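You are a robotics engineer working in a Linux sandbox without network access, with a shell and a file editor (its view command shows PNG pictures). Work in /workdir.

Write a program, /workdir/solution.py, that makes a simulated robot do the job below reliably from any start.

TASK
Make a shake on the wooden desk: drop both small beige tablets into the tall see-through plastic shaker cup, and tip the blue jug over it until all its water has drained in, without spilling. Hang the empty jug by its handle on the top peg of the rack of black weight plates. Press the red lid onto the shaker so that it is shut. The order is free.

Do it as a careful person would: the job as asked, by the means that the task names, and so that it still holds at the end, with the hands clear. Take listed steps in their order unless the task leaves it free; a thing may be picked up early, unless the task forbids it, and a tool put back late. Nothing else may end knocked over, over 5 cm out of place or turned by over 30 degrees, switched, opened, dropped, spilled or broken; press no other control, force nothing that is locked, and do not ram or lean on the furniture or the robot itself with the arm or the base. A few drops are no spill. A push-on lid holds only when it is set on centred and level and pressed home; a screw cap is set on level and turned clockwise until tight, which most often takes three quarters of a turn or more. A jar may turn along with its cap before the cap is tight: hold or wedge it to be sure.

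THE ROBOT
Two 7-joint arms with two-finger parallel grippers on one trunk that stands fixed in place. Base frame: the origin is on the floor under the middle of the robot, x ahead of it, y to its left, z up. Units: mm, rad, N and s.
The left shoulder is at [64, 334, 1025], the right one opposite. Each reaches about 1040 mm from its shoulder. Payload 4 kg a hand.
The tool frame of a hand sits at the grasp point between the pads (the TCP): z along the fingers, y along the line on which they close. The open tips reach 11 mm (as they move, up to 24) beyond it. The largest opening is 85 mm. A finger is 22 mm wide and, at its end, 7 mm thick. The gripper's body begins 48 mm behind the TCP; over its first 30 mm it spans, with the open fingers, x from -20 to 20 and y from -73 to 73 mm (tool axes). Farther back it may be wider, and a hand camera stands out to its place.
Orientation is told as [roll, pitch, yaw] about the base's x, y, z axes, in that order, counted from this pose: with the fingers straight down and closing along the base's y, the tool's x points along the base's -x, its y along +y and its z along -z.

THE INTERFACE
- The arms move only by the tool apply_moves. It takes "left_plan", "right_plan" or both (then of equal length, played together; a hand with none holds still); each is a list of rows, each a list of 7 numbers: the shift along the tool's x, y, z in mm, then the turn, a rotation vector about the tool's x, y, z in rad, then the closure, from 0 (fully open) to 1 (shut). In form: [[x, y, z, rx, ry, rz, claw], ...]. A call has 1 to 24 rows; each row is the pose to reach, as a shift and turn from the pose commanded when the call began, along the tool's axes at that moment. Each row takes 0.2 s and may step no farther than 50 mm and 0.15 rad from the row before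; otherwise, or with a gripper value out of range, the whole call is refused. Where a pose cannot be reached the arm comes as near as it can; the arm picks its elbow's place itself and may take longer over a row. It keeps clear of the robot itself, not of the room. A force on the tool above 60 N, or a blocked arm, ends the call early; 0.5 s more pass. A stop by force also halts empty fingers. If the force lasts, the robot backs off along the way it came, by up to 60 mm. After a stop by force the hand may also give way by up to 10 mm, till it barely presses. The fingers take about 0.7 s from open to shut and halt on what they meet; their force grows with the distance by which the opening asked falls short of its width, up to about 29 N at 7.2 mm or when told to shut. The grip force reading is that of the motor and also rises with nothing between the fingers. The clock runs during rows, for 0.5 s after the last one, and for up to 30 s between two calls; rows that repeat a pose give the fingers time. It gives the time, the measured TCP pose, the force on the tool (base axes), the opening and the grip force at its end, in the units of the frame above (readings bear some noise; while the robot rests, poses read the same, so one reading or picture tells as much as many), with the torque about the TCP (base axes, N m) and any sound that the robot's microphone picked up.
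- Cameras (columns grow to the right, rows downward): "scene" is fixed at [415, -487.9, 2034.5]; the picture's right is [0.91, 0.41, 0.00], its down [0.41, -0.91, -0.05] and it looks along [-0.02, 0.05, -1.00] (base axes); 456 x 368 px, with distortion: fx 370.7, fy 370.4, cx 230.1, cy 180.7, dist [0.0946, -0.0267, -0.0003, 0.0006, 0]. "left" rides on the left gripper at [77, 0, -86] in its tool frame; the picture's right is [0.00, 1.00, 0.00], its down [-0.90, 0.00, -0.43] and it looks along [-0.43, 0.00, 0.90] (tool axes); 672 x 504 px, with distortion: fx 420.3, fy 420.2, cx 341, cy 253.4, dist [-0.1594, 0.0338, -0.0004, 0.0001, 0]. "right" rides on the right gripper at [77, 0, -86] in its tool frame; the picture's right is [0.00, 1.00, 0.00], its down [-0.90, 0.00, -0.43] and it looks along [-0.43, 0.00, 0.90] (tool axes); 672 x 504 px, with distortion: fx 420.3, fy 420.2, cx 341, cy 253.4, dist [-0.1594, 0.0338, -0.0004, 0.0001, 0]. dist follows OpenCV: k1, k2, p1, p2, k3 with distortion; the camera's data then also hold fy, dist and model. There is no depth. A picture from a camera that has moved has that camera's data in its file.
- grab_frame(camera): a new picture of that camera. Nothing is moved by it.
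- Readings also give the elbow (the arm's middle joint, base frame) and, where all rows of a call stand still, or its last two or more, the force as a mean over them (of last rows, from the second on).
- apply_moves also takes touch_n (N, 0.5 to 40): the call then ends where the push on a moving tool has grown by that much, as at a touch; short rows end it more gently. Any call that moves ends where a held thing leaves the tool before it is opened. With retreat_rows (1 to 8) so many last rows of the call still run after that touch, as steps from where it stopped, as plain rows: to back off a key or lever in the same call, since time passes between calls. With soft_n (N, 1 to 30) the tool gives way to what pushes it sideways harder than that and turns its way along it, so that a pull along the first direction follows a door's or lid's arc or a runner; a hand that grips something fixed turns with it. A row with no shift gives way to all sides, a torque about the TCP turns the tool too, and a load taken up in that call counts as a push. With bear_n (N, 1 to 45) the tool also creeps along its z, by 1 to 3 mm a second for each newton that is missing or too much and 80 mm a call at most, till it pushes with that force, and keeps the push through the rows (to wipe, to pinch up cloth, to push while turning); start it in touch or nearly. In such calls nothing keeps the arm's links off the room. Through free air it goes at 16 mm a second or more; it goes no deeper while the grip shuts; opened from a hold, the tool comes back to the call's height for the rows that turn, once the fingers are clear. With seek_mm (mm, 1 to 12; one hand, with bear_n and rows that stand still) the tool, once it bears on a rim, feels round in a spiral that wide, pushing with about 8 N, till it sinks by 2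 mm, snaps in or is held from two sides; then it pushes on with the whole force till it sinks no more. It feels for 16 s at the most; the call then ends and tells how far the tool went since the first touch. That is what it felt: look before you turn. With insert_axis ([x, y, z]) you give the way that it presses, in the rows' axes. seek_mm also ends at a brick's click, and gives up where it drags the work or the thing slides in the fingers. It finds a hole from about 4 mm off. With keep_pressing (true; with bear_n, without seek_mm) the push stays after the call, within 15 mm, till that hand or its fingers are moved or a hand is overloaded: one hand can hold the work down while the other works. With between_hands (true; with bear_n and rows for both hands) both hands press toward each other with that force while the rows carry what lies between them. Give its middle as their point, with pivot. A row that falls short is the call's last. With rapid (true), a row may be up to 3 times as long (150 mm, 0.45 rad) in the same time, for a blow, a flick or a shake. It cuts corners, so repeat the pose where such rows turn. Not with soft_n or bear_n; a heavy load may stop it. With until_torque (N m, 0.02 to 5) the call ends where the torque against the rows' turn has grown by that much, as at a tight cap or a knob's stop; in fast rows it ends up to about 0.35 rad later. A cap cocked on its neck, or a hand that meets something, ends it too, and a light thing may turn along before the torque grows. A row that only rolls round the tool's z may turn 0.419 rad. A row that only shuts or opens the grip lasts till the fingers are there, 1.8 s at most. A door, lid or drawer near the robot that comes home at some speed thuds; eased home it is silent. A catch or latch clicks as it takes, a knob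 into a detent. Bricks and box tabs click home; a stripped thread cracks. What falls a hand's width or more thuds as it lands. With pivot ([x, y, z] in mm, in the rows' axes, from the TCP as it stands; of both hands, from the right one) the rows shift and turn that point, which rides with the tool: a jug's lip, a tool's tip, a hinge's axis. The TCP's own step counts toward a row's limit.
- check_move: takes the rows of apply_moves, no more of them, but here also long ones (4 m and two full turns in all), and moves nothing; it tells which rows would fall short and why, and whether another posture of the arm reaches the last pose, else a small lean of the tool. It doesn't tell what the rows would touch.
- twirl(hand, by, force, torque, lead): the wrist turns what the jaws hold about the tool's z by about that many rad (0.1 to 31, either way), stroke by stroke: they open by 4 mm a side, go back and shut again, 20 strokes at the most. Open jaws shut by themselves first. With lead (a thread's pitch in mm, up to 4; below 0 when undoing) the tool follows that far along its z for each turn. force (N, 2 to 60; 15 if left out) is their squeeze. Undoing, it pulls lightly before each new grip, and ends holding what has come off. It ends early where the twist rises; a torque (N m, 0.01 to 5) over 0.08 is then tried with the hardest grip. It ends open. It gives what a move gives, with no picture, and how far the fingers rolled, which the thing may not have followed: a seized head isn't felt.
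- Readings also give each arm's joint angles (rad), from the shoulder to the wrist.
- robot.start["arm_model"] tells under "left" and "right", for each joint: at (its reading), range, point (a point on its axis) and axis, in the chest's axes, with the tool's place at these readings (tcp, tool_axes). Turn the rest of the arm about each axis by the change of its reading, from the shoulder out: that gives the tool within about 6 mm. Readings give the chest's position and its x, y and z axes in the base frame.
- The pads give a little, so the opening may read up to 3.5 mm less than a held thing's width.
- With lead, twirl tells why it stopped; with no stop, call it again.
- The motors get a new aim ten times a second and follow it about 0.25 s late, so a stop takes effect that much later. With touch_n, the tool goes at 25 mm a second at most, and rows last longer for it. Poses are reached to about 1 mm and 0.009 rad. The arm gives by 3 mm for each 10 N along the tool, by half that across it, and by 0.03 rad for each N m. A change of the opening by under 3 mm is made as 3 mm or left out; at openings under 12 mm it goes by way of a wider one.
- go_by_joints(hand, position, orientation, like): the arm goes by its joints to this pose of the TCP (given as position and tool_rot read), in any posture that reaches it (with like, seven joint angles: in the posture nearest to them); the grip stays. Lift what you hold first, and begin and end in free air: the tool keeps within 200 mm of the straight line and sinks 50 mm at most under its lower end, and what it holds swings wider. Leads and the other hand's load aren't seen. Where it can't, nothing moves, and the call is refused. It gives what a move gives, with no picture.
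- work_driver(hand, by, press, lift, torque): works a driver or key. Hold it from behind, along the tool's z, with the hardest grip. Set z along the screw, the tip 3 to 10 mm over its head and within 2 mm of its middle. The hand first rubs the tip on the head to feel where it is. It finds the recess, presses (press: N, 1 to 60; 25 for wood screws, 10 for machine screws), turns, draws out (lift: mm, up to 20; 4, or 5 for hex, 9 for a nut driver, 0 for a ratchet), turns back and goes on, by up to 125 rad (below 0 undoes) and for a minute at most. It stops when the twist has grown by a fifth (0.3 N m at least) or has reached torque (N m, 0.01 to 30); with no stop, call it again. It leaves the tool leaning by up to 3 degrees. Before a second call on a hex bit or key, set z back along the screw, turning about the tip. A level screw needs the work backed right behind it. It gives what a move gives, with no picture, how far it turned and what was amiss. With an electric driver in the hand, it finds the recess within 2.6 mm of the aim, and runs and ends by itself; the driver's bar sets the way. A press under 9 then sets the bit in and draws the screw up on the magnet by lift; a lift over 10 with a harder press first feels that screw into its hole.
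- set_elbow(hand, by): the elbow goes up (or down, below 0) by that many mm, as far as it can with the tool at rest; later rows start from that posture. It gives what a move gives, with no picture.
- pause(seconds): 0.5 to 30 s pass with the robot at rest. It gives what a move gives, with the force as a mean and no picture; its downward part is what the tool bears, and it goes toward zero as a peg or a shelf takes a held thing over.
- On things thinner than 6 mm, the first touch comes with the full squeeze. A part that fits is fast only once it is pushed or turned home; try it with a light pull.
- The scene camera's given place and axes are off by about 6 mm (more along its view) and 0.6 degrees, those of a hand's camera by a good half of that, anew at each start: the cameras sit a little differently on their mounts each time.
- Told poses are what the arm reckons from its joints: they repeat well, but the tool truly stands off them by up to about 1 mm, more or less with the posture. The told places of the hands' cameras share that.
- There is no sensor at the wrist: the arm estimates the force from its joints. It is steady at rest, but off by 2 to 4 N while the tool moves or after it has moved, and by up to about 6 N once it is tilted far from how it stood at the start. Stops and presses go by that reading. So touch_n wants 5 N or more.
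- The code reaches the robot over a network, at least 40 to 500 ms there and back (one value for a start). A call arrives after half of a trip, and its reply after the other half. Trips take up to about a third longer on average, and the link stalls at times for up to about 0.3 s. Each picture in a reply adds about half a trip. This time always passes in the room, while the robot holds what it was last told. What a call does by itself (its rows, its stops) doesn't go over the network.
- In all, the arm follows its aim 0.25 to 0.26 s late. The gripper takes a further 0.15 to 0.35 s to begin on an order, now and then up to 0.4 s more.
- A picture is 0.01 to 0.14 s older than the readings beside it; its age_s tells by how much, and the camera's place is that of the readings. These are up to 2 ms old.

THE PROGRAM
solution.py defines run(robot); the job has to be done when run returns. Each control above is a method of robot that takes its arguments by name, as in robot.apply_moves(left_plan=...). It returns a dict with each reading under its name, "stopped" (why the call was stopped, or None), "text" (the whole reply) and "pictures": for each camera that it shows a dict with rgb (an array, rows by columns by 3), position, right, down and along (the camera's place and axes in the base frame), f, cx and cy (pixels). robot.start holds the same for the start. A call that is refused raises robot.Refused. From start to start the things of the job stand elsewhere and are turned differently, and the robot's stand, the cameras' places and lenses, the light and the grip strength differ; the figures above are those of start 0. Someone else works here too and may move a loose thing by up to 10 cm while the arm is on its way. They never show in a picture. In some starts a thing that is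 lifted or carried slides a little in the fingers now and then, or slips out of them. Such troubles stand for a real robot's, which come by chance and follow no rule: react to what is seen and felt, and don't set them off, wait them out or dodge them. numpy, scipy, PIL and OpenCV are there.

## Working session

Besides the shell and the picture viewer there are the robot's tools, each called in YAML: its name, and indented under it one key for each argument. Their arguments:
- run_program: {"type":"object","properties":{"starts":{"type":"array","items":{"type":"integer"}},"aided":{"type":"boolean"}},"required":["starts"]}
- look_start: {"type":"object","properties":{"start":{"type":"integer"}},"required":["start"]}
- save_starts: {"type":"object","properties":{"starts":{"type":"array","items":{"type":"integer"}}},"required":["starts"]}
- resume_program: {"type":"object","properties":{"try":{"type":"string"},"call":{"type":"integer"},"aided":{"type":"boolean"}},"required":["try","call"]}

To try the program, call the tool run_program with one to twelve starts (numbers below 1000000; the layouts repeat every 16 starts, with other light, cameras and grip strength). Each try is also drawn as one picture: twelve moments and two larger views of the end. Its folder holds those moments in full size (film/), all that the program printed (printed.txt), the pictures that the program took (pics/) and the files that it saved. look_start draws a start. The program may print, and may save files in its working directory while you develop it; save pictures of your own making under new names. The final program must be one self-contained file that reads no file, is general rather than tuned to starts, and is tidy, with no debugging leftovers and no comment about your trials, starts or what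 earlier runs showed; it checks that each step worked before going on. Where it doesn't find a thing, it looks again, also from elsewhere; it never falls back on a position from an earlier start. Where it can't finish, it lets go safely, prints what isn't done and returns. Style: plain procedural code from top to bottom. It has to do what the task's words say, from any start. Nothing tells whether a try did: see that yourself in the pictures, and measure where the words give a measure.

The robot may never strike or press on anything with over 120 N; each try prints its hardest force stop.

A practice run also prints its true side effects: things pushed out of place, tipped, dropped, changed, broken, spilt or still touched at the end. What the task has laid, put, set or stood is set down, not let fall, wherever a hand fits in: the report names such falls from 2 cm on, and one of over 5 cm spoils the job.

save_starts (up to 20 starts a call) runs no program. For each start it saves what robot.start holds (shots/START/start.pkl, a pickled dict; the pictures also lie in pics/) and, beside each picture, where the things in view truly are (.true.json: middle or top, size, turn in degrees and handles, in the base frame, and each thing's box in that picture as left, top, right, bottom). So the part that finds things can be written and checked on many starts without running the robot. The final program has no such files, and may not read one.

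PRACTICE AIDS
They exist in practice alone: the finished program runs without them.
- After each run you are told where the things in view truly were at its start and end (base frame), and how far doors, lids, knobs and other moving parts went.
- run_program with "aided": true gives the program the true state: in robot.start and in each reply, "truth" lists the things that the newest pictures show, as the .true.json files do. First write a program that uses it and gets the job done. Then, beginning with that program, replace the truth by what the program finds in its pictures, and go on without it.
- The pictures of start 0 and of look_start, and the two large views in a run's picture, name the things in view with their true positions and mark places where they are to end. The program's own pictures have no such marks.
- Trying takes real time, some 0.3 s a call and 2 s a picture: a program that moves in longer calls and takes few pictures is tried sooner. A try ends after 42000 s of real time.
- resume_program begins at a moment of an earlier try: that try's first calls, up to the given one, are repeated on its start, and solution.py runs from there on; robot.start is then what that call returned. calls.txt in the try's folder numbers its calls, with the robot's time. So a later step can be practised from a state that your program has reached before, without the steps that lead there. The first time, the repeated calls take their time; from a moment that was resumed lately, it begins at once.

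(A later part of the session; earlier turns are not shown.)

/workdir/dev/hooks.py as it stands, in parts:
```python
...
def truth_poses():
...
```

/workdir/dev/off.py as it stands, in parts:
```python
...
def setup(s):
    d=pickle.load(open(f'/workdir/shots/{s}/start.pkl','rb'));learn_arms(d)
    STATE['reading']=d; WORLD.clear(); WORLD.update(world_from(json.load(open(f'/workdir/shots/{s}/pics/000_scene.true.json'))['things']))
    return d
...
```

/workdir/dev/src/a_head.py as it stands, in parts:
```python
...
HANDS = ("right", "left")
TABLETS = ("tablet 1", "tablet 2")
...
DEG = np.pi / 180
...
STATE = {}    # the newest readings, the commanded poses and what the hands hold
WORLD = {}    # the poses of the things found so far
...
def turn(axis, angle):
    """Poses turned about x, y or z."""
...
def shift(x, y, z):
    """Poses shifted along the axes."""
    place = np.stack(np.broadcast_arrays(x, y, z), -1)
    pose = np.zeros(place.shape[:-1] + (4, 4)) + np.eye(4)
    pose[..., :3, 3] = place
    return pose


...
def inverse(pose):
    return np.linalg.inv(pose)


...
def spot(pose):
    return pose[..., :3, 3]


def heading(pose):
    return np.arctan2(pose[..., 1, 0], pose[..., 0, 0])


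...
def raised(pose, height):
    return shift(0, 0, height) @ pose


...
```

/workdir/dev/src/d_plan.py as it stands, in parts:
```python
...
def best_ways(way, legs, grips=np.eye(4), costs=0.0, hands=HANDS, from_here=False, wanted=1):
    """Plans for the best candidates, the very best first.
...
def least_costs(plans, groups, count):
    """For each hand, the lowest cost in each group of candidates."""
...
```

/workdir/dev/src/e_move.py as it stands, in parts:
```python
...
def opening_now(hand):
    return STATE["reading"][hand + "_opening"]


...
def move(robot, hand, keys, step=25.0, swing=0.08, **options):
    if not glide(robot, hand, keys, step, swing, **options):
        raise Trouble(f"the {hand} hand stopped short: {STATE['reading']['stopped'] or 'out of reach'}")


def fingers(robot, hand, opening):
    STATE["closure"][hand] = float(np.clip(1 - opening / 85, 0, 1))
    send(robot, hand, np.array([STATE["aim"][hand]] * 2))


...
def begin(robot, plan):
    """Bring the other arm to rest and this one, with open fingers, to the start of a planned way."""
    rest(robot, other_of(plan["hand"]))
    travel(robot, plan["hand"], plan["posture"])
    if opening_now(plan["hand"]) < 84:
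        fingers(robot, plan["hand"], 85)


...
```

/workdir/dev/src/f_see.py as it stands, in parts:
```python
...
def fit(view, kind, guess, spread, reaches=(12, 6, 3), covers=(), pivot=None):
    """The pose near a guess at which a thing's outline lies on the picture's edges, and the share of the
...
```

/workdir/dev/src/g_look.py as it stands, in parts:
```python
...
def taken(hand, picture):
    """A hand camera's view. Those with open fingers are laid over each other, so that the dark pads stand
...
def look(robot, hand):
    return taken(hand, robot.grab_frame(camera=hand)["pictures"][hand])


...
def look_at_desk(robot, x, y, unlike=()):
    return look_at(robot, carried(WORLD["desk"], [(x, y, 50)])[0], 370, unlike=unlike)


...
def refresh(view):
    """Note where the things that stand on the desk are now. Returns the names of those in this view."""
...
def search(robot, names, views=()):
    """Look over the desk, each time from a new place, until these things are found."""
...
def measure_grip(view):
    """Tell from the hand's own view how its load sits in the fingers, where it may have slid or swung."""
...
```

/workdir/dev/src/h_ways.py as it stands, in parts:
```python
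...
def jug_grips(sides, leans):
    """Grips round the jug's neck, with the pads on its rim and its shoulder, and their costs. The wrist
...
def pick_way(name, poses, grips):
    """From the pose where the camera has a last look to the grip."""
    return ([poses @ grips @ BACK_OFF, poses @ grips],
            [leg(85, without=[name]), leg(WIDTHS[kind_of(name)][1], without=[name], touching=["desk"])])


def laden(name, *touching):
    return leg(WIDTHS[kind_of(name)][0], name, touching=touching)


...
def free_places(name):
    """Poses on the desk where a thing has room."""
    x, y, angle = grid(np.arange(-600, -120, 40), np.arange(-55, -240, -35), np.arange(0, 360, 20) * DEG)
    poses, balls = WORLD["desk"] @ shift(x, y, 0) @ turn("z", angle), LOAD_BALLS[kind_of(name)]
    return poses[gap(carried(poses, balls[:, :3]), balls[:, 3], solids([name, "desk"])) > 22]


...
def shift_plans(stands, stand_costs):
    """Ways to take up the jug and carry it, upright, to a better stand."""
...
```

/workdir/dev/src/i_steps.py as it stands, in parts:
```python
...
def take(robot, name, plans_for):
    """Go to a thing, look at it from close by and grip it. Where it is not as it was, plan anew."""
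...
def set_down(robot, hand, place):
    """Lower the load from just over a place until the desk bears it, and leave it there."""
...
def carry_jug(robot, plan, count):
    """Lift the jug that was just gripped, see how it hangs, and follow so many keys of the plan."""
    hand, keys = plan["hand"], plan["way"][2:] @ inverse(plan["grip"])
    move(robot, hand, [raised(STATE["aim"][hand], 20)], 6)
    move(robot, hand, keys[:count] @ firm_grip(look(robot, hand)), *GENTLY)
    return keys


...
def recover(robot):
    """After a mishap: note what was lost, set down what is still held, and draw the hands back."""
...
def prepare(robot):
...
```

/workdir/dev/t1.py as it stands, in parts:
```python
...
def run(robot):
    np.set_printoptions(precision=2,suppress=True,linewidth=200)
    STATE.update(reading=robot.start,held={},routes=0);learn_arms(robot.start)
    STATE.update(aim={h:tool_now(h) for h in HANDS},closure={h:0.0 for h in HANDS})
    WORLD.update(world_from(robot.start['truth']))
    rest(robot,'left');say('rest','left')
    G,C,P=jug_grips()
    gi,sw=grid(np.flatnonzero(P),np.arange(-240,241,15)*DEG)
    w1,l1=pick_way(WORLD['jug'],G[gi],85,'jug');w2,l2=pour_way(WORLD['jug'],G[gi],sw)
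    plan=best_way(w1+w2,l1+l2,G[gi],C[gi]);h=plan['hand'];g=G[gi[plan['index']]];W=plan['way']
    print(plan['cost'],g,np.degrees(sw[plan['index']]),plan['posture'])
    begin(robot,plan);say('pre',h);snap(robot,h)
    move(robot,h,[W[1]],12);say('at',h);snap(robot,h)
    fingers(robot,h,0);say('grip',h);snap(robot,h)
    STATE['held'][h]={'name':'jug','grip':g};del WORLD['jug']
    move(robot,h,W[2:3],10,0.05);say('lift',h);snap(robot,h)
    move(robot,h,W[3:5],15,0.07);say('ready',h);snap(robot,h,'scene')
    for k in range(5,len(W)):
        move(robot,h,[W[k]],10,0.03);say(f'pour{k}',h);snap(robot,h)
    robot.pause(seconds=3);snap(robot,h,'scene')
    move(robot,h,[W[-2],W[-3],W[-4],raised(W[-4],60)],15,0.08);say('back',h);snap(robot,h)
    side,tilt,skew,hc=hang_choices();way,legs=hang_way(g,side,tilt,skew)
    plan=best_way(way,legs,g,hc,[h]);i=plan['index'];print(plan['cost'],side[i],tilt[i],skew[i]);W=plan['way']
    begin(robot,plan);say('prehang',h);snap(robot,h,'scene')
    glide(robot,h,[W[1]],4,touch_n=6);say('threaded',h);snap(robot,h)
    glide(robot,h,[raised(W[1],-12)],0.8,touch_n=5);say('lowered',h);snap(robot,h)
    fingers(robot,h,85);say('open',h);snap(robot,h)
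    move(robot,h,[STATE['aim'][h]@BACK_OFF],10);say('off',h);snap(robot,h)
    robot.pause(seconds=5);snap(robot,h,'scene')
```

run_program:
  starts: [39]
  aided: true

```text
start 39: the program ran to its end; ended at 41 s after 19 calls; force stops 0; side effects: none; picture: runs/017_start39/film.png
truly, at the start (base frame, mm): whey tablet middle [749.0, -173.0, 788.0], turned 15.0 degrees; shaker top [680.0, -225.0, 788.0], turned -141.0 degrees; whey tablet middle [953.0, 154.0, 788.0], turned -21.0 degrees; milk jug middle [829.0, -80.0, 830.0], turned -108.0 degrees; shaker cup middle [680.0, -225.0, 855.0], turned -141.0 degrees; plate tree top peg top [463.0, 435.0, 1132.0], turned -45.0 degrees; weight plate middle [493.0, 464.0, 1117.0], turned -45.0 degrees; weight plate middle [511.0, 483.0, 1117.0], turned -45.0 degrees
truly, at the end (base frame, mm): whey tablet middle [749.0, -173.0, 788.0], turned 15.0 degrees; shaker top [680.0, -225.0, 788.0], turned -141.0 degrees; whey tablet middle [953.0, 154.0, 788.0], turned -21.0 degrees; milk jug middle [821.0, -71.0, 830.0], turned -107.0 degrees; shaker cup middle [680.0, -225.0, 855.0], turned -141.0 degrees; plate tree top peg top [463.0, 435.0, 1132.0], turned -45.0 degrees; weight plate middle [493.0, 464.0, 1117.0], turned -45.0 degrees; weight plate middle [511.0, 483.0, 1117.0], turned -45.0 degrees; spray booth lamp switch middle [1010.0, -65.0, 818.0], slid to 0.0 (shut 0.0, open 16.0); spray booth fan switch middle [1059.0, -16.0, 818.0], slid to 0.0 (shut 0.0, open 16.0); weight plate middle [487.0, 458.0, 897.0], turned -45.0 degrees; shaker lid middle [728.0, -347.0, 796.0], turned 45.0 degrees; model castle wall middle [1061.0, -255.0, 870.0], turned -135.0 degrees; weight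 plate middle [509.0, 481.0, 897.0], turned -45.0 degrees; fifty pence coin middle [554.0, -308.0, 785.0], turned 45.0 degrees; two pence coin middle [569.0, -340.0, 785.0], turned -105.0 degrees
truly, parts that move: coin counter zero button slides from 0 (shut) to 2 (open) mm: -0 at the start, -0 to -0 on the way, -0 at the end; spray booth lamp switch slides from 0 (shut) to 16 (open) mm: 0 at the start, 0 to 0 on the way, 0 at the end; spray booth fan switch slides from 0 (shut) to 16 (open) mm: 0 at the start, 0 to 0 on the way, 0 at the end
  begin right 0/180 cost 1.3
#4 look right 0.83 [ 5.5 -0.1 -3.6] 
    seen: cup [-504.3 -102.3] err[-0.6 -0.8] moved-1.0 | jug [-277.8  -97. ] err[ 0.9  0.5 -0.6] moved-1.0 | lid [-554.4 -221.1] err[-0.1  1.7] moved-1.0 | tablet 1 [-418.7 -113.7] err[-1.  -0.4] moved-1.0   scores [1.85, 0.79, 0.95]
stands 0 inf
  -- take ['jug'] t=13
  begin right 340/30 cost 61.0
#8 look right 0.83 [ 5.5 -0.1 -3.6] 
    seen: jug [-279.1  -97.6] err[ 0.5 -0.9 -0.4] moved1.5 | tablet 1 [-414.1 -117.1] err[4.6 0.5] moved5.7   scores [0.39, 0.83, 0.0]
#9 23.3 apply r rows4  desk[-321.9 -102.6  161.9] op85.2/0.1 F[0.2 0.2 0. ] slack0.71  
#10 26.2 apply r rows10 touch desk[-297.5  -99.2  118.9] op85.2/0.1 F[ 0.4 -0.5  1.8] slack0.65  
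#11 look right 0.83 [ 5.5 -0.1 -3.6] 
      fit jug 0.92 [ 0.9 -0.2 -1.7] [ 0.   0.  -0.1]
#12 28.8 apply r rows8 touch desk[-280.2  -98.1   88.6] op85.2/0.0 F[-0.4  0.8  1.6] slack0.57  
#13 look right 0.83 [ 5.5 -0.1 -3.6] 
      fit jug 0.80 [ 0.7 -0.6 -1.8] [ 0.   0.  -0.2]
#14 31.2 apply r rows2  desk[-280.3  -98.1   88.8] op61.9/21.7 F[-0.1  0.8  2. ] slack0.58  
#15 33.2 apply r rows7  desk[-279.8  -97.6  108.3] op61.9/22.2 F[ 0.   0.5 -2.9] slack0.54  
#16 look right 0.83 [ 5.5 -0.1 -3.6] ('jug', [829.0, -80.0, 849.0], -108.0, 0)
    grip change [-1.8 -0.2  1.2] [ 0.2 -1.5 -0.3] tilt 1.4 [0.85]
#17 35.5 apply r rows9  desk[-308.7  -66.1  125.4] op11.5/0.0 F[-0.3 -0.2  0.7] slack0.75 stopped in row 7 (right hand): the held thing left the tool; the commanded pose is now the measured one 
the right hand stopped short: stopped in row 7 (right hand): the held thing left the tool; the commanded pose is now the measured one
===== recover [] t=36
#18 37.4 apply r rows2  desk[-308.5  -66.4  125.4] op85.2/0.1 F[0.5 0.1 1.2] slack0.76  
  -- withdraw ['right'] t=37
#19 40.6 apply r rows13  desk[-331.8  -73.   263.9] op85.2/0.1 F[0.1 0.1 1.1] slack0.52  
not done: dropping the first tablet in
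not done: dropping the second tablet in
not done: pouring the water in
not done: hanging the jug up
not done: pressing the lid on
END [] t=41 calls 19 pics 5 cpu 4
```

```bash
cd /workdir; cat runs/017_start39/calls.txt | tail -8 | cut -c1-250; grep -n "left the tool" runs/*/printed.txt | cut -c1-200; grep -v "look\|fit" runs/016_start39/printed.txt | head -20 | cut -c1-170; ls runs/017_start39/film
```

```text
12 28.8 s apply_moves
13 28.9 s grab_frame
14 31.2 s apply_moves
15 33.2 s apply_moves
16 33.2 s grab_frame
17 35.5 s apply_moves
18 37.4 s apply_moves
19 40.6 s apply_moves
runs/013_start2/printed.txt:104:#78 146.4 apply r rows1  desk[-535.3  -74.8  185.7] op51.9/0.0 F[ 0.4 -0.8  1.7] slack0.53 stopped in row 1 (right hand): the held thing left the tool; the commanded po
runs/017_start39/printed.txt:20:#17 35.5 apply r rows9  desk[-308.7  -66.1  125.4] op11.5/0.0 F[-0.3 -0.2  0.7] slack0.75 stopped in row 7 (right hand): the held thing left the tool; the commanded pos
runs/017_start39/printed.txt:21:the right hand stopped short: stopped in row 7 (right hand): the held thing left the tool; the commanded pose is now the measured one
  begin right 0/180 cost 1.3
    seen: cup [-504.2 -102.2] err[-0.7 -0.8] moved-1.0 | jug [-277.2  -96.7] err[ 1.1  1.1 -0.6] moved-1.0 | lid [-554.3 -221.1] err[0.  1.8] moved-1.0 | tablet 1 [-418.6
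stands 0 inf
  -- take ['jug'] t=13
  begin right 340/30 cost 61.0
    seen: jug [-280.8  -98.5] err[-0.2 -2.7 -0.8] moved4.0 | tablet 1 [-419.6 -115. ] err[-0.7 -2. ] moved1.6   scores [0.39, 0.85, 0.0]
#9 21.2 apply r rows4  desk[-324.4 -103.1  162.4] op85.2/0.1 F[0.7 0.1 0.7] slack0.72  
#10 24.1 apply r rows10 touch desk[-298.8 -100.4  119.1] op85.2/0.1 F[ 0.3 -0.1  1.6] slack0.65  
#12 26.7 apply r rows8 touch desk[-282.1  -98.8   88.7] op85.2/0.0 F[-0.2 -0.4  1.5] slack0.59  
#14 29.1 apply r rows2  desk[-282.1  -98.5   88.8] op61.7/22.0 F[-1.  -0.3  1.2] slack0.59  
#15 31.1 apply r rows7  desk[-282.5  -99.   108.5] op61.7/22.2 F[ 0.5  0.9 -2.1] slack0.56  
    grip change [-0.  -0.1  2.2] [ 0.2 -0.3 -0.2] tilt 0.4 [0.81]
#17 33.6 apply r rows9  desk[-321.4  -55.7  125.3] op61.7/22.0 F[ 1.2  0.8 -2.8] slack0.77  
  -- set_down ['right'] t=34
#18 35.0 apply r rows4  desk[-321.5  -55.8  125.5] op61.7/22.0 F[ 1.1  0.7 -2.6] slack0.77  
    grip change [ 0.1 -0.  -0. ] [ 0.2  0.1 -0. ] tilt 0.4 [0.82]
#20 36.7 apply r rows5  desk[-322.3  -55.5  110.7] op61.7/22.3 F[ 0.6  0.3 -3.2] slack0.81  
    grip change [ 0. -0. -0.] [-0.   0.1  0. ] tilt 0.2 [0.77]
#22 38.8 apply r rows7 touch desk[-322.7  -56.    96.1] op61.7/21.6 F[ 1.3  0.1 -1.5] slack0.83  
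#23 42.0 apply r rows15 touch desk[-321.9  -56.    89.1] op61.7/21.3 F[ 0.4 -1.5  0.2] slack0.83 stopped in row 13 (right hand): the force on the tool changed by as much 
00_0s.png
01_9s.png
02_9s.png
03_17s.png
04_23s.png
05_23s.png
06_29s.png
07_29s.png
08_35s.png
09_41s.png
10_41s.png
11_41s.png
```

View /workdir/runs/017_start39/film.png

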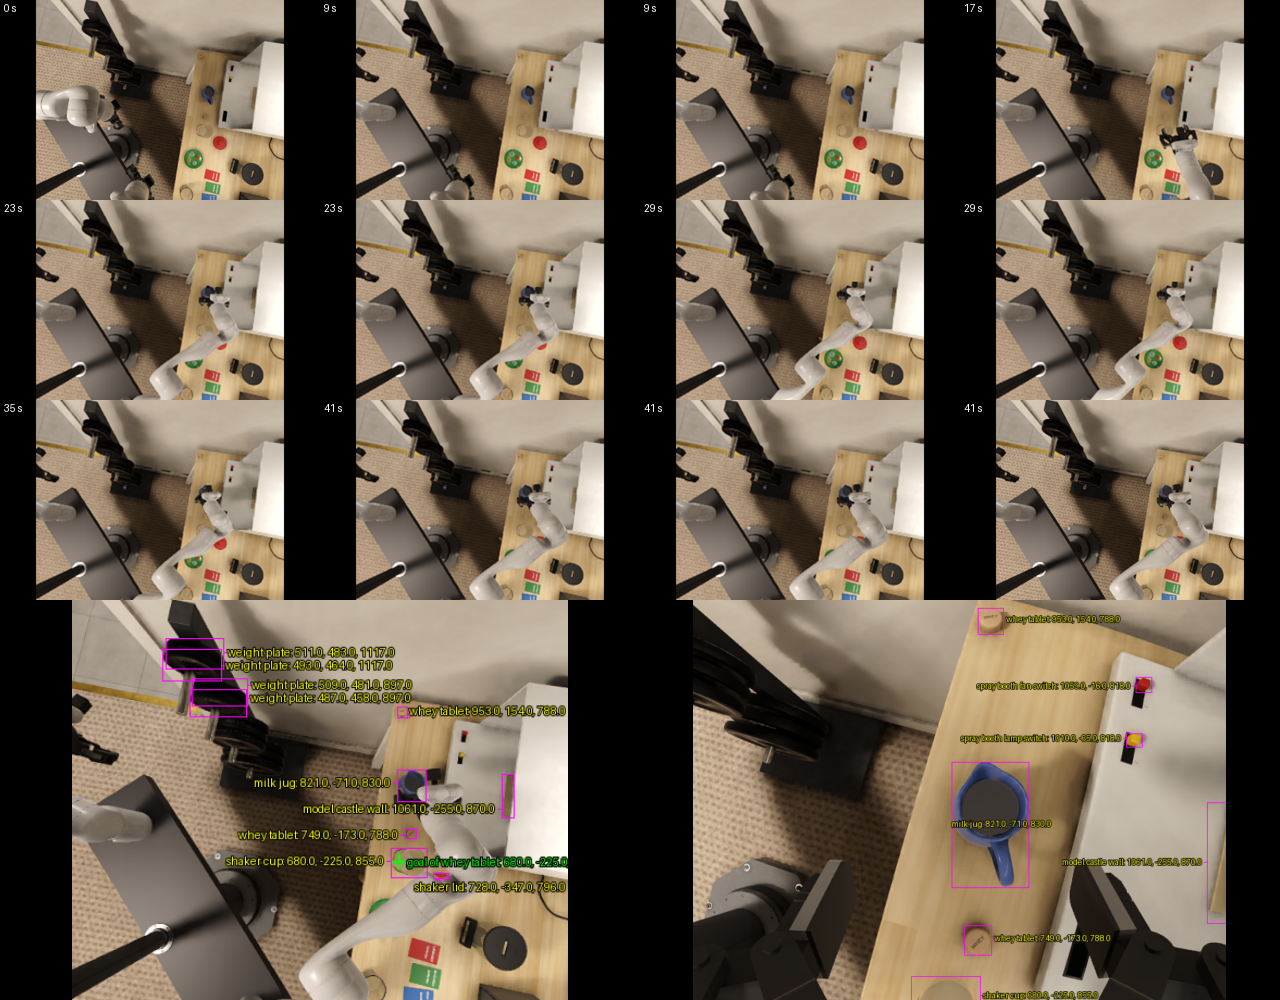

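```bash
cd /workdir; cat > dev/griptest.py <<'E'
def seen_truth(robot,h):
    look(robot,h); return truth_poses().get('jug')
def make_shake(robot):
    peg=[x for x in robot.start['truth'] if 'peg' in x['name']][0]
    F=shift(*peg['top'])@turn('z',(peg['yaw']+90)*DEG)
    WORLD['desk']=F@shift(190,-518,-352); WORLD['rack']=F@shift(-75,0,-12.5)
    for h in HANDS: taken(h,robot.start['pictures'][h])
    refresh(look_at_desk(robot,-400,-100)); search(robot,['cup','jug'])
    def ways(jug,g):
        up=raised(jug,50)@shift(0,0,60)
        tl=[up@turn('y',SIGN*a*DEG)@shift(0,0,-60)@g for a in TILTS]
        w,l=pick_way('jug',jug,g); return w+tl,l+[laden('jug','desk',*TABLETS)]+[laden('jug')]*(len(TILTS)-1)
    def one(side,lean,dz,ask):
        search(robot,['jug'])
        g=shift(0,0,dz)@jug_grips([side],[lean])[0][0]
        P=best_ways(*ways(WORLD['jug'],g),g,0.,['right'])
        if not P: print('CONFIG',side,lean,dz,ask,'no way'); return
        begin(robot,P[0]); h='right'; refresh(look(robot,h))
        move(robot,h,[WORLD['jug']@g@shift(0,0,-25)],15)
        J=fit(look(robot,h),'jug',WORLD['jug'],(2,2,1.5,0,0,3))[0]; print('   fitted',spot(inverse(WORLD['jug'])@J))
        move(robot,h,[J@g],8); fingers(robot,h,ask); STATE['held'][h]='jug',g; STATE['standing'].discard('jug')
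        op=opening_now(h); out=[]
        for a,key in zip(TILTS,ways(J,g)[0][2:]):
            move(robot,h,[key],15,0.05)
            t=seen_truth(robot,h); out.append((a,t['tilt'],opening_now(h)))
            if a-t['tilt']>8: break
        print('CONFIG',side,lean,dz,ask,op,STATE['reading'][h+'_grip_force'],out)
        for _ in range(2):
            g=measure_grip(look(robot,h)); move(robot,h,[raised(place,50)@g],15,0.06)
        set_down(robot,h,place)
    stands=free_places('jug'); G=jug_grips([20],[15,30,45])[0]; tot=0
    for g in G: tot=tot+np.minimum(20,least_costs(best_ways(*ways(stands,g),g,0.,['right'],wanted=300),range(len(stands)),len(stands))['right'])
    print('stands',np.sort(tot)[:5]); costs=tot
    for _ in range(3):
      try:
        plan = take(robot, "jug", lambda: shift_plans(stands, costs)); place=carry_jug(robot, plan, 4)[4]
        set_down(robot, plan["hand"], place); break
      except Trouble as e: print('TROUBLE',e); recover(robot)
    for c in CONFIGS:
        try: one(*c)
        except Trouble as e: print('TROUBLE',c,e); recover(robot)
TILTS=(0,20,30,40,48,56); SIGN=-1
CONFIGS=[(20,l,dz,58.5) for dz in (0,-3,2,-6) for l in (45,30,15)]
E
cat > dev/g1.py <<'E'
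exec(open('/workdir/dev/off.py').read())
d=setup(7); prepare(type('R',(),{'start':d})); setup(7); WORLD.pop('tablets')
for SIGN,H in ((-1,50),(1,50),(1,100)):
  def ways(jug,g):
    up=raised(jug,H)@shift(0,0,60)
    tl=[up@turn('y',SIGN*a*DEG)@shift(0,0,-60)@g for a in (0,35,45,50,54,57)]
    w,l=pick_way('jug',jug,g); return w+tl,l+[laden('jug','desk',*TABLETS)]+[laden('jug')]*5
  stands=free_places('jug'); print(len(stands))
  R={}
  for side in (0,20):
   for lean in (0,15,30,45):
    g=jug_grips([side],[lean])[0][0]
    R[side,lean]=c=least_costs(best_ways(*ways(stands,g),g,0.,['right'],wanted=600),range(len(stands)),len(stands))['right']
    print(SIGN,H,side,lean,np.isfinite(c).sum(),c.min())
  n=sum(np.isfinite(c).astype(int) for c in R.values())
  for i in np.argsort(-n)[:2]: print(n[i],spot(inverse(WORLD['desk'])@stands[i]),heading(inverse(WORLD['desk'])@stands[i])/DEG,[k for k in R if np.isfinite(R[k][i])])
E
OMP_NUM_THREADS=1 python3 dev/g1.py
```

```text
339
-1 50 0 0 0 inf
-1 50 0 15 0 inf
-1 50 0 30 0 inf
-1 50 0 45 0 inf
-1 50 20 0 0 inf
-1 50 20 15 0 inf
-1 50 20 30 1 5.984105205429349
-1 50 20 45 3 1.9685017034505936
2 [-360.  -55.    0.] 59.99999999999999 [(20, 30), (20, 45)]
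1 [-360.  -55.    0.] 80.0 [(20, 45)]
339
1 50 0 0 0 inf
1 50 0 15 9 1.675242973009064
1 50 0 30 31 1.6817694619062054
1 50 0 45 44 1.68558626870511
1 50 20 0 0 inf
1 50 20 15 13 1.6217136123468632
1 50 20 30 36 1.6227821673701825
1 50 20 45 47 1.6442732988385318
6 [-360.  -55.    0.] 100.0 [(0, 15), (0, 30), (0, 45), (20, 15), (20, 30), (20, 45)]
6 [-360.  -55.    0.] 119.99999999999999 [(0, 15), (0, 30), (0, 45), (20, 15), (20, 30), (20, 45)]
339
1 100 0 0 0 inf
1 100 0 15 11 1.7105111830691242
1 100 0 30 29 1.6941526088253873
1 100 0 45 47 1.7014721822748569
1 100 20 0 0 inf
1 100 20 15 15 1.6397357829563228
1 100 20 30 34 1.637639303053115
1 100 20 45 49 1.659137166244957
6 [-360.  -55.    0.] 119.99999999999999 [(0, 15), (0, 30), (0, 45), (20, 15), (20, 30), (20, 45)]
6 [-360.  -55.    0.] 100.0 [(0, 15), (0, 30), (0, 45), (20, 15), (20, 30), (20, 45)]
```

```bash
cd /workdir; sed -i 's/TILTS=(0,20,30,40,48,56); SIGN=-1/TILTS=(0,18,27,36,45,54); SIGN=1/; s/CONFIGS=\[(20,/CONFIGS=[(0,/; s/G=jug_grips(\[20\]/G=jug_grips([0]/' dev/griptest.py; cat dev/src/*.py dev/griptest.py dev/hooks.py | sed 's/s.t>800/s.t>1500/' > solution.py
```

```text
(no output)
```

run_program:
  starts: [39]
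  aided: true

```text
start 39: the program ran to its end; ended at 552 s after 382 calls; force stops 0; side effects: none; picture: runs/018_start39/film.png
truly, at the start (base frame, mm): whey tablet middle [749.0, -173.0, 788.0], turned 15.0 degrees; shaker top [680.0, -225.0, 788.0], turned -141.0 degrees; whey tablet middle [953.0, 154.0, 788.0], turned -21.0 degrees; milk jug middle [829.0, -80.0, 830.0], turned -108.0 degrees; shaker cup middle [680.0, -225.0, 855.0], turned -141.0 degrees; plate tree top peg top [463.0, 435.0, 1132.0], turned -45.0 degrees; weight plate middle [493.0, 464.0, 1117.0], turned -45.0 degrees; weight plate middle [511.0, 483.0, 1117.0], turned -45.0 degrees
truly, at the end (base frame, mm): whey tablet middle [749.0, -173.0, 788.0], turned 15.0 degrees; shaker top [680.0, -225.0, 788.0], turned -141.0 degrees; whey tablet middle [953.0, 154.0, 788.0], turned -21.0 degrees; milk jug middle [729.0, -85.0, 830.0], turned 165.0 degrees; shaker cup middle [680.0, -225.0, 855.0], turned -141.0 degrees; plate tree top peg top [463.0, 435.0, 1132.0], turned -45.0 degrees; weight plate middle [493.0, 464.0, 1117.0], turned -45.0 degrees; weight plate middle [511.0, 483.0, 1117.0], turned -45.0 degrees; shaker lid middle [728.0, -347.0, 796.0], turned 45.0 degrees; fifty pence coin middle [554.0, -308.0, 785.0], turned 45.0 degrees; spray booth lamp switch middle [1010.0, -65.0, 818.0], slid to 0.0 (shut 0.0, open 16.0); two pence coin middle [569.0, -340.0, 785.0], turned -105.0 degrees; coin dish middle [544.0, -332.0, 787.0], turned 45.0 degrees; pound coin middle [520.0, -323.0, 785.0], turned 115.0 degrees; weight plate middle [487.0, 458.0, 897.0], turned -45.0 degrees; ten pence coin middle [536.0, -357.0, 785.0], turned -175.0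 degrees
truly, parts that move: coin counter zero button slides from 0 (shut) to 2 (open) mm: -0 at the start, -0 to -0 on the way, -0 at the end; spray booth lamp switch slides from 0 (shut) to 16 (open) mm: 0 at the start, 0 to 0 on the way, 0 at the end; spray booth fan switch slides from 0 (shut) to 16 (open) mm: 0 at the start, 0 to 0 on the way, 0 at the end
 F[ 1.3 -0.1 -3.5] slack0.56  
#365 look right 0.84 [ 5.5 -0.2 -3.6] ('jug', [733.0, -88.0, 849.0], 170.0, 3)
#366 532.0 apply r rows10  desk[-365.5  -46.7  128.3] op61.9/20.6 F[ 0.7 -1.2 -3.4] slack0.80  
#367 look right 0.84 [ 5.5 -0.2 -3.6] ('jug', [740.0, -90.0, 848.0], 170.0, 15)
#368 534.1 apply r rows7  desk[-367.1  -44.3  126.6] op61.9/21.2 F[ 0.8 -1.  -3.4] slack0.85  
#369 look right 0.84 [ 5.5 -0.2 -3.6] ('jug', [739.0, -91.0, 848.0], 170.0, 16)
CONFIG 0 15 -6 58.5 64.3 21.2 [(0, 3, 61.9), (18, 15, 61.9), (27, 16, 61.9)]
#370 look right 0.84 [ 5.5 -0.2 -3.6] ('jug', [739.0, -91.0, 848.0], 170.0, 16)
    grip change [-7.4  0.3 28.9] [  1.2 -10.1  -4.7] tilt 17.1 [0.04, 0.2, 0.04, 0.77, 0.1, 0.39, 0.03, 0.03]
#371 537.0 apply r rows9  desk[-362.9  -49.9  159.9] op61.9/20.6 F[ 0.3 -0.5 -3.5] slack0.65  
#372 look right 0.84 [ 5.5 -0.2 -3.6] ('jug', [728.0, -85.0, 882.0], 166.0, 2)
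    grip change [ 0.   0.1 -0. ] [ 0.2 -0.5 -0.4] tilt 0.4 [0.77]
#373 538.6 apply r rows4  desk[-362.6  -49.6  159.6] op61.9/21.1 F[ 1.1 -1.5 -3.5] slack0.65  
  -- set_down ['right'] t=539
#374 540.1 apply r rows5  desk[-362.3  -49.3  144.1] op61.9/20.7 F[ 0.9 -0.1 -3. ] slack0.67  
#375 look right 0.84 [ 5.5 -0.2 -3.6] ('jug', [729.0, -85.0, 866.0], 165.0, 1)
    grip change [ 0.1 -0.   0. ] [-0.  -0.1 -0.1] tilt 0.3 [0.83]
#376 541.9 apply r rows5  desk[-362.6  -48.9  129.7] op61.9/20.8 F[ 0.2  0.  -2.7] slack0.70  
#377 look right 0.84 [ 5.5 -0.2 -3.6] ('jug', [728.0, -85.0, 852.0], 165.0, 1)
    grip change [-0.  -0.1  0.1] [-0.1 -0.1 -0.2] tilt 0.5 [0.81]
#378 544.0 apply r rows7 touch desk[-362.9  -49.3  114.9] op61.9/20.4 F[ 1.7 -0.1 -3.4] slack0.73  
#379 547.0 apply r rows15 touch desk[-363.   -49.   108.6] op61.9/21.2 F[-0.7 -0.4 -1.6] slack0.72 stopped in row 12 (right hand): the force on the tool changed by as much as was asked; the commanded pose now  
#380 548.4 apply r rows2  desk[-362.9  -49.   108.7] op85.2/0.0 F[-0.3 -0.5 -0.2] slack0.72  
#381 551.4 apply r rows12  desk[-378.7  -15.7  185.2] op85.2/0.0 F[ 1.5 -0.2 -0.3] slack0.62  
#382 look right 0.84 [ 5.5 -0.2 -3.6] 
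    seen: cup [-503.5 -101.4] err[-0.7  0.3] moved0.0 | jug [-359.6  -54.2] err[0.8 0.1 0.4] moved0.9 | tablet 1 [-417.8 -116.6] err[ 1.6 -1.8] moved1.2   scores [0.97, 0.83, 0.0]
not done: dropping the first tablet in
not done: dropping the second tablet in
not done: pouring the water in
not done: hanging the jug up
not done: pressing the lid on
END [] t=551 calls 382 pics 152 cpu 35
```

```bash
cd /workdir; grep "CONFIG\|TROUBLE\|fitted\|stands" runs/018_start39/printed.txt | cut -c1-220
```

```text
stands [1.7 1.8 2.3 3.3 3.8]
   fitted [ 0.4  0.2 -1.1]
CONFIG 0 45 0 58.5 61.9 19.7 [(0, 0, 61.9), (18, 18, 61.9), (27, 15, 61.7)]
   fitted [ 0.8  0.  -1.5]
CONFIG 0 30 0 58.5 61.9 21.4 [(0, 0, 61.9), (18, 18, 61.9), (27, 27, 61.9), (36, 36, 61.9), (45, 44, 61.9), (54, 48, 61.9)]
   fitted [ 0.7 -0.2 -1.4]
CONFIG 0 15 0 58.5 62.4 20.4 [(0, 0, 62.4), (18, 18, 62.4), (27, 27, 62.4), (36, 33, 61.7), (45, 42, 61.7), (54, 51, 61.7)]
   fitted [ 0.7  0.4 -1.4]
CONFIG 0 45 -3 58.5 63.6 21.5 [(0, 0, 63.6), (18, 18, 63.6), (27, 25, 63.1), (36, 24, 61.7)]
   fitted [ 0.8  0.5 -1.7]
CONFIG 0 30 -3 58.5 63.1 21.4 [(0, 0, 63.1), (18, 18, 63.1), (27, 27, 63.1), (36, 36, 63.1), (45, 45, 63.1), (54, 8, 60.7)]
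   fitted [ 0.8 -0.4 -1. ]
CONFIG 0 15 -3 58.5 63.1 21.5 [(0, 0, 63.1), (18, 18, 63.1), (27, 27, 63.1), (36, 36, 63.1), (45, 45, 63.1), (54, 1, 60.5)]
   fitted [ 0.6 -0.3 -1.1]
CONFIG 0 45 2 58.5 61.9 5.9 [(0, 1, 61.9), (18, 7, 61.9)]
   fitted [ 0.1  0.5 -1.5]
CONFIG 0 30 2 58.5 61.7 21.3 [(0, 0, 61.7), (18, 17, 61.7), (27, 27, 61.7), (36, 36, 61.7), (45, 45, 61.7), (54, 54, 61.7)]
   fitted [ 0.3  0.2 -1.3]
CONFIG 0 15 2 58.5 61.7 21.5 [(0, 0, 61.7), (18, 18, 61.7), (27, 27, 61.7), (36, 36, 61.7), (45, 45, 61.7), (54, 54, 61.7)]
   fitted [ 0.4  0.  -1.7]
CONFIG 0 45 -6 58.5 64.8 19.2 [(0, 0, 64.8), (18, 18, 64.3), (27, 26, 64.3), (36, 31, 63.1), (45, 39, 63.1), (54, 49, 63.1)]
   fitted [-0.  -0.1 -1.2]
CONFIG 0 30 -6 58.5 64.1 21.9 [(0, 0, 64.1), (18, 18, 64.1), (27, 27, 64.1), (36, 36, 64.1), (45, 45, 64.1), (54, 53, 64.1)]
   fitted [ 0.5  0.2 -0.9]
CONFIG 0 15 -6 58.5 64.3 21.2 [(0, 3, 61.9), (18, 15, 61.9), (27, 16, 61.9)]
```

```bash
cd /workdir; grep "CONFIG\|op6\|grip change" runs/018_start39/printed.txt | sed -E 's/desk\[[^]]*\]//; s/slack.*//; s/apply r //' | awk '/CONFIG/{print; next} /grip change/{if ($0 ~ /[1-9][0-9]\.[0-9].*tilt|[3-9]\.[0-9].*tilt/) print substr($0,1,75); next} {for(i=1;i<=NF;i++) if($i ~ /^op/) printf "%s:%s ", $2, substr($i,3)}' | cut -c1-420; for r in runs/01[0-5]*; do echo $r $(grep -o "op6[0-9.]*/[0-9.]*" $r/printed.txt | sed -n 3p); done
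```

```text
29.2:61.7/21.8 31.2:61.7/21.7 35.1:61.7/22.0 38.7:61.7/21.4 40.0:61.7/22.0 42.0:61.7/21.3 44.1:61.7/21.6 47.1:61.7/21.6 70.9:61.9/21.6 72.8:61.9/21.2 75.5:61.9/20.9 77.7:61.7/19.7 CONFIG 0 45 0 58.5 61.9 19.7 [(0, 0, 61.9), (18, 18, 61.9), (27, 15, 61.7)]
    grip change [-3.8  0.2 -1.1] [ -0.7 -10.8  -1.4] tilt 16.3 [0.44, 0.65,
80.4:61.7/19.9 81.9:61.7/20.4 83.5:61.7/19.9 85.2:61.7/20.3 87.3:61.7/20.0 90.5:61.7/20.5 106.8:61.9/22.1 108.7:61.9/22.0 111.4:61.9/22.1 113.5:61.9/21.6 115.6:61.9/21.9 117.7:61.9/21.1 119.8:61.9/21.4 CONFIG 0 30 0 58.5 61.9 21.4 [(0, 0, 61.9), (18, 18, 61.9), (27, 27, 61.9), (36, 36, 61.9), (45, 44, 61.9), (54, 48, 61.9)]
124.5:61.9/21.7 126.0:61.9/21.3 127.6:61.9/21.1 129.3:61.9/21.0 131.5:61.9/21.6 134.2:61.9/21.2 148.9:62.4/21.5 150.9:62.4/21.6 153.6:62.4/21.7 155.7:62.4/21.6 157.8:61.7/20.6 159.9:61.7/19.9 162.1:61.7/20.4 CONFIG 0 15 0 58.5 62.4 20.4 [(0, 0, 62.4), (18, 18, 62.4), (27, 27, 62.4), (36, 33, 61.7), (45, 42, 61.7), (54, 51, 61.7)]
166.7:61.7/20.4 168.2:61.7/20.8 169.8:61.7/20.7 171.5:61.7/19.9 173.7:61.7/20.2 176.6:61.7/20.7 192.1:63.6/21.5 194.1:63.6/21.6 196.8:63.6/22.1 198.9:63.1/20.9 201.5:61.7/21.5 CONFIG 0 45 -3 58.5 63.6 21.5 [(0, 0, 63.6), (18, 18, 63.6), (27, 25, 63.1), (36, 24, 61.7)]
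    grip change [-1.4 -0.   3. ] [ -0.2 -12.5   0. ] tilt 23.7 [0.35, 0.44,
204.6:61.7/21.6 206.1:61.7/21.3 207.7:61.7/21.4 209.4:61.7/21.4 211.6:61.7/21.1 214.6:61.7/22.1 230.8:63.1/22.0 232.8:63.1/21.8 235.5:63.1/21.4 237.6:63.1/21.7 239.8:63.1/22.1 242.0:63.1/22.0 244.8:60.7/21.4 CONFIG 0 30 -3 58.5 63.1 21.4 [(0, 0, 63.1), (18, 18, 63.1), (27, 27, 63.1), (36, 36, 63.1), (45, 45, 63.1), (54, 8, 60.7)]
    grip change [ 5.  -0.   8.8] [ -0.3 -38.    0. ] tilt 16.2 [0.04, 0.42,
247.4:60.7/21.8 249.0:60.7/22.0 250.5:60.7/21.7 252.2:60.7/21.6 254.4:60.7/21.5 257.0:60.7/21.3 276.4:63.1/21.4 278.3:63.1/21.2 281.0:63.1/21.4 283.1:63.1/21.1 285.2:63.1/21.3 287.3:63.1/21.8 289.9:60.5/21.5 CONFIG 0 15 -3 58.5 63.1 21.5 [(0, 0, 63.1), (18, 18, 63.1), (27, 27, 63.1), (36, 36, 63.1), (45, 45, 63.1), (54, 1, 60.5)]
    grip change [7.4 0.  0.1] [  0.6 -36.3  -0. ] tilt 17.5 [0.0, 0.41, 0.3
292.8:60.5/21.4     grip change [-1.4  0.  12.2] [ -0.3 -14.   -0.2] tilt 13.7 [0.4, 0.63, 
295.3:60.5/20.9 296.9:60.5/21.7 298.6:60.5/21.3 300.7:60.5/21.8 303.8:60.5/21.6 324.6:61.9/5.4 326.6:61.9/5.6 329.3:61.9/5.9 CONFIG 0 45 2 58.5 61.9 5.9 [(0, 1, 61.9), (18, 7, 61.9)]
    grip change [-1.8 -0.  -1.5] [ -0.  -11.5  -0. ] tilt 6.6 [0.45, 0.63, 
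331.3:61.9/5.9 332.8:61.9/5.6 334.4:61.9/5.7 336.1:61.9/5.7 338.2:61.9/5.4 341.3:61.9/5.0 357.0:61.7/21.5 358.9:61.7/21.5 361.6:61.7/21.9 363.7:61.7/21.2 365.8:61.7/21.3 367.9:61.7/21.4 370.0:61.7/21.3 CONFIG 0 30 2 58.5 61.7 21.3 [(0, 0, 61.7), (18, 17, 61.7), (27, 27, 61.7), (36, 36, 61.7), (45, 45, 61.7), (54, 54, 61.7)]
374.7:61.7/21.3 376.2:61.7/21.4 377.8:61.7/20.9 379.5:61.7/21.3 381.6:61.7/21.6 384.8:61.7/20.9 399.4:61.7/21.5 401.4:61.7/21.9 404.1:61.7/21.8 406.2:61.7/20.9 408.3:61.7/21.5 410.4:61.7/21.0 412.5:61.7/21.5 CONFIG 0 15 2 58.5 61.7 21.5 [(0, 0, 61.7), (18, 18, 61.7), (27, 27, 61.7), (36, 36, 61.7), (45, 45, 61.7), (54, 54, 61.7)]
417.1:61.7/21.8 418.6:61.7/21.5 420.2:61.7/21.3 421.9:61.7/21.3 424.0:61.7/21.2 426.8:61.7/21.3 442.6:64.8/21.5 444.5:64.8/21.4 447.2:64.3/21.2 449.3:64.3/20.0 451.4:63.1/19.2 453.5:63.1/19.2 455.6:63.1/19.2 CONFIG 0 45 -6 58.5 64.8 19.2 [(0, 0, 64.8), (18, 18, 64.3), (27, 26, 64.3), (36, 31, 63.1), (45, 39, 63.1), (54, 49, 63.1)]
    grip change [-1.2 -0.   1.6] [-1.  -6.1 -0.6] tilt 47.9 [0.36, 0.85, 0.
460.1:63.1/19.0 461.6:63.1/18.6 463.2:63.1/19.1 464.9:63.1/19.1 467.0:63.1/18.3 470.1:63.1/18.5 485.3:64.1/21.2 487.3:64.1/21.5 490.0:64.1/21.3 492.1:64.1/21.7 494.2:64.1/22.2 496.3:64.1/22.0 498.4:64.1/21.9 CONFIG 0 30 -6 58.5 64.1 21.9 [(0, 0, 64.1), (18, 18, 64.1), (27, 27, 64.1), (36, 36, 64.1), (45, 45, 64.1), (54, 53, 64.1)]
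503.0:62.9/22.1     grip change [-0.1 -0.1  3.1] [ 0.3  0.4 -0.1] tilt 0.7 [0.81]
504.6:62.9/21.9 506.1:62.9/21.7 507.9:62.9/21.5 510.0:62.9/21.7 513.0:62.9/21.9 526.9:64.3/21.2 529.4:61.9/21.5 532.0:61.9/20.6 534.1:61.9/21.2 CONFIG 0 15 -6 58.5 64.3 21.2 [(0, 3, 61.9), (18, 15, 61.9), (27, 16, 61.9)]
    grip change [-7.4  0.3 28.9] [  1.2 -10.1  -4.7] tilt 17.1 [0.04, 0.2, 
537.0:61.9/20.6 538.6:61.9/21.1 540.1:61.9/20.7 541.9:61.9/20.8 544.0:61.9/20.4 547.0:61.9/21.2 
runs/010_start0
runs/011_start0
runs/012_start6
runs/013_start2
runs/014_start13 op61.6/41.0
runs/014_start2 op62.4/33.9
runs/015_start37 op61.9/28.6
runs/015_start38 op62.9/29.9
runs/015_start39 op61.7/20.7
runs/015_start43 op61.9/39.8grep: runs/012_start6/printed.txt: No such file or directory
```

```bash
cd /workdir; cat > dev/g1.py <<'E'
exec(open('/workdir/dev/off.py').read())
for s in (2,5,6):
  d=setup(s); prepare(type('R',(),{'start':d})); setup(s); WORLD.pop('tablets')
  def ways(jug,g):
    up=raised(jug,40)@shift(0,0,60)
    tl=[up@turn('y',-a*DEG)@shift(0,0,-60)@g for a in (0,20,42)]
    w,l=pick_way('jug',jug,g); return w+tl,l+[laden('jug','desk',*TABLETS)]+[laden('jug')]*2
  stands=free_places('jug'); R={}
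  for side in (0,20,40):
   for lean in (0,15,30,45):
    g=jug_grips([side],[lean])[0][0]
    R[side,lean]=c=np.minimum(*least_costs(best_ways(*ways(stands,g),g,0.,wanted=600),range(len(stands)),len(stands)).values())
  n=sum(np.isfinite(c).astype(int) for c in R.values())
  for i in np.argsort(-n)[:2]: print(s,n[i],spot(inverse(WORLD['desk'])@stands[i]),heading(inverse(WORLD['desk'])@stands[i])/DEG,[k for k in R if np.isfinite(R[k][i])])
E
OMP_NUM_THREADS=1 python3 dev/g1.py; grep -h "===== pour" -A12 runs/01[45]*/printed.txt | grep "begin"
```

```text
2 12 [-360.  -55.    0.] 40.0 [(0, 0), (0, 15), (0, 30), (0, 45), (20, 0), (20, 15), (20, 30), (20, 45), (40, 0), (40, 15), (40, 30), (40, 45)]
2 12 [-360.  -90.    0.] 20.0 [(0, 0), (0, 15), (0, 30), (0, 45), (20, 0), (20, 15), (20, 30), (20, 45), (40, 0), (40, 15), (40, 30), (40, 45)]
5 12 [-560. -125.    0.] 40.00000000000001 [(0, 0), (0, 15), (0, 30), (0, 45), (20, 0), (20, 15), (20, 30), (20, 45), (40, 0), (40, 15), (40, 30), (40, 45)]
5 12 [-520.  -55.    0.] 59.99999999999999 [(0, 0), (0, 15), (0, 30), (0, 45), (20, 0), (20, 15), (20, 30), (20, 45), (40, 0), (40, 15), (40, 30), (40, 45)]
6 3 [-360.  -55.    0.] 59.99999999999999 [(20, 45), (40, 30), (40, 45)]
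6 3 [-360.  -55.    0.] 80.0 [(20, 45), (40, 30), (40, 45)]
  begin right 220/30 cost 5.8
  begin right 0/180 cost 0.8
  begin right 0/180 cost 0.6
  begin right 220/30 cost 2.5
  begin right 220/45 cost 3.9
  begin right 0/15 cost 1.7
  begin right 320/45 cost 4.6
  begin right 200/45 cost 27.1
  begin right 340/45 cost 3.2
  begin left 200/60 cost 4.5
```

```bash
cd /workdir; python3 - <<'E'
s=open('dev/griptest.py').read()
s=s.replace("up=raised(jug,50)","up=raised(jug,40)").replace("G=jug_grips([0],[15,30,45])[0]","G=jug_grips([0,20,40],[0,15,30,45])[0]")
s=s.replace("""move(robot,h,[J@g],8); fingers(robot,h,ask);""","""move(robot,h,[J@g],8); ask=ASK[0]; tr=[]
        for _ in range(5):
            fingers(robot,h,ask); F=STATE['reading'][h+'_grip_force']; tr.append((round(ask,1),opening_now(h),F))
            if 5.5<F<13: break
            ask+=0.5 if F>13 else -0.5
            if _<4: fingers(robot,h,72)
        ASK[0]=ask; print('   tries',tr)
        if 1:""")
s=s.replace("out.append((a,t['tilt'],opening_now(h)))","out.append((a,t['tilt'],t['yaw'],opening_now(h)))").replace("if a-t['tilt']>8: break","")
s=s.replace("        for _ in range(2):\n            g=measure","        fingers(robot,h,0)\n        for _ in range(1):\n            g=measure")
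s=s[:s.index('TILTS=(')]+"""TILTS=(0,42); SIGN=-1; ASK=[60.]
CONFIGS=[(s,15,2,0) for s in (0,10,20,30,40,5)]+[(0,l,2,0) for l in (0,30,45)]+[(0,l,0,0) for l in (0,15,30,45)]+[(0,l,5,0) for l in (15,30,45)]+[(0,l,-3,0) for l in (30,45)]+[(40,45,0,0),(20,45,0,0)]
"""
open('dev/griptest.py','w').write(s)
E
cat dev/src/*.py dev/griptest.py dev/hooks.py | sed 's/s.t>800/s.t>1500/' > solution.py; python3 -c "compile(open('solution.py').read(),'s','exec')"; sed -n 13,40p dev/griptest.py
```

```text
    def one(side,lean,dz,ask):
        search(robot,['jug'])
        g=shift(0,0,dz)@jug_grips([side],[lean])[0][0]
        P=best_ways(*ways(WORLD['jug'],g),g,0.,['right'])
        if not P: print('CONFIG',side,lean,dz,ask,'no way'); return
        begin(robot,P[0]); h='right'; refresh(look(robot,h))
        move(robot,h,[WORLD['jug']@g@shift(0,0,-25)],15)
        J=fit(look(robot,h),'jug',WORLD['jug'],(2,2,1.5,0,0,3))[0]; print('   fitted',spot(inverse(WORLD['jug'])@J))
        move(robot,h,[J@g],8); ask=ASK[0]; tr=[]
        for _ in range(5):
            fingers(robot,h,ask); F=STATE['reading'][h+'_grip_force']; tr.append((round(ask,1),opening_now(h),F))
            if 5.5<F<13: break
            ask+=0.5 if F>13 else -0.5
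            if _<4: fingers(robot,h,72)
        ASK[0]=ask; print('   tries',tr)
        if 1: STATE['held'][h]='jug',g; STATE['standing'].discard('jug')
        op=opening_now(h); out=[]
        for a,key in zip(TILTS,ways(J,g)[0][2:]):
            move(robot,h,[key],15,0.05)
            t=seen_truth(robot,h); out.append((a,t['tilt'],t['yaw'],opening_now(h)))
            
        print('CONFIG',side,lean,dz,ask,op,STATE['reading'][h+'_grip_force'],out)
        fingers(robot,h,0)
        for _ in range(1):
            g=measure_grip(look(robot,h)); move(robot,h,[raised(place,50)@g],15,0.06)
        set_down(robot,h,place)
    stands=free_places('jug'); G=jug_grips([0,20,40],[0,15,30,45])[0]; tot=0
    for g in G: tot=tot+np.minimum(20,least_costs(best_ways(*ways(stands,g),g,0.,['right'],wanted=300),range(len(stands)),len(stands))['right'])
```

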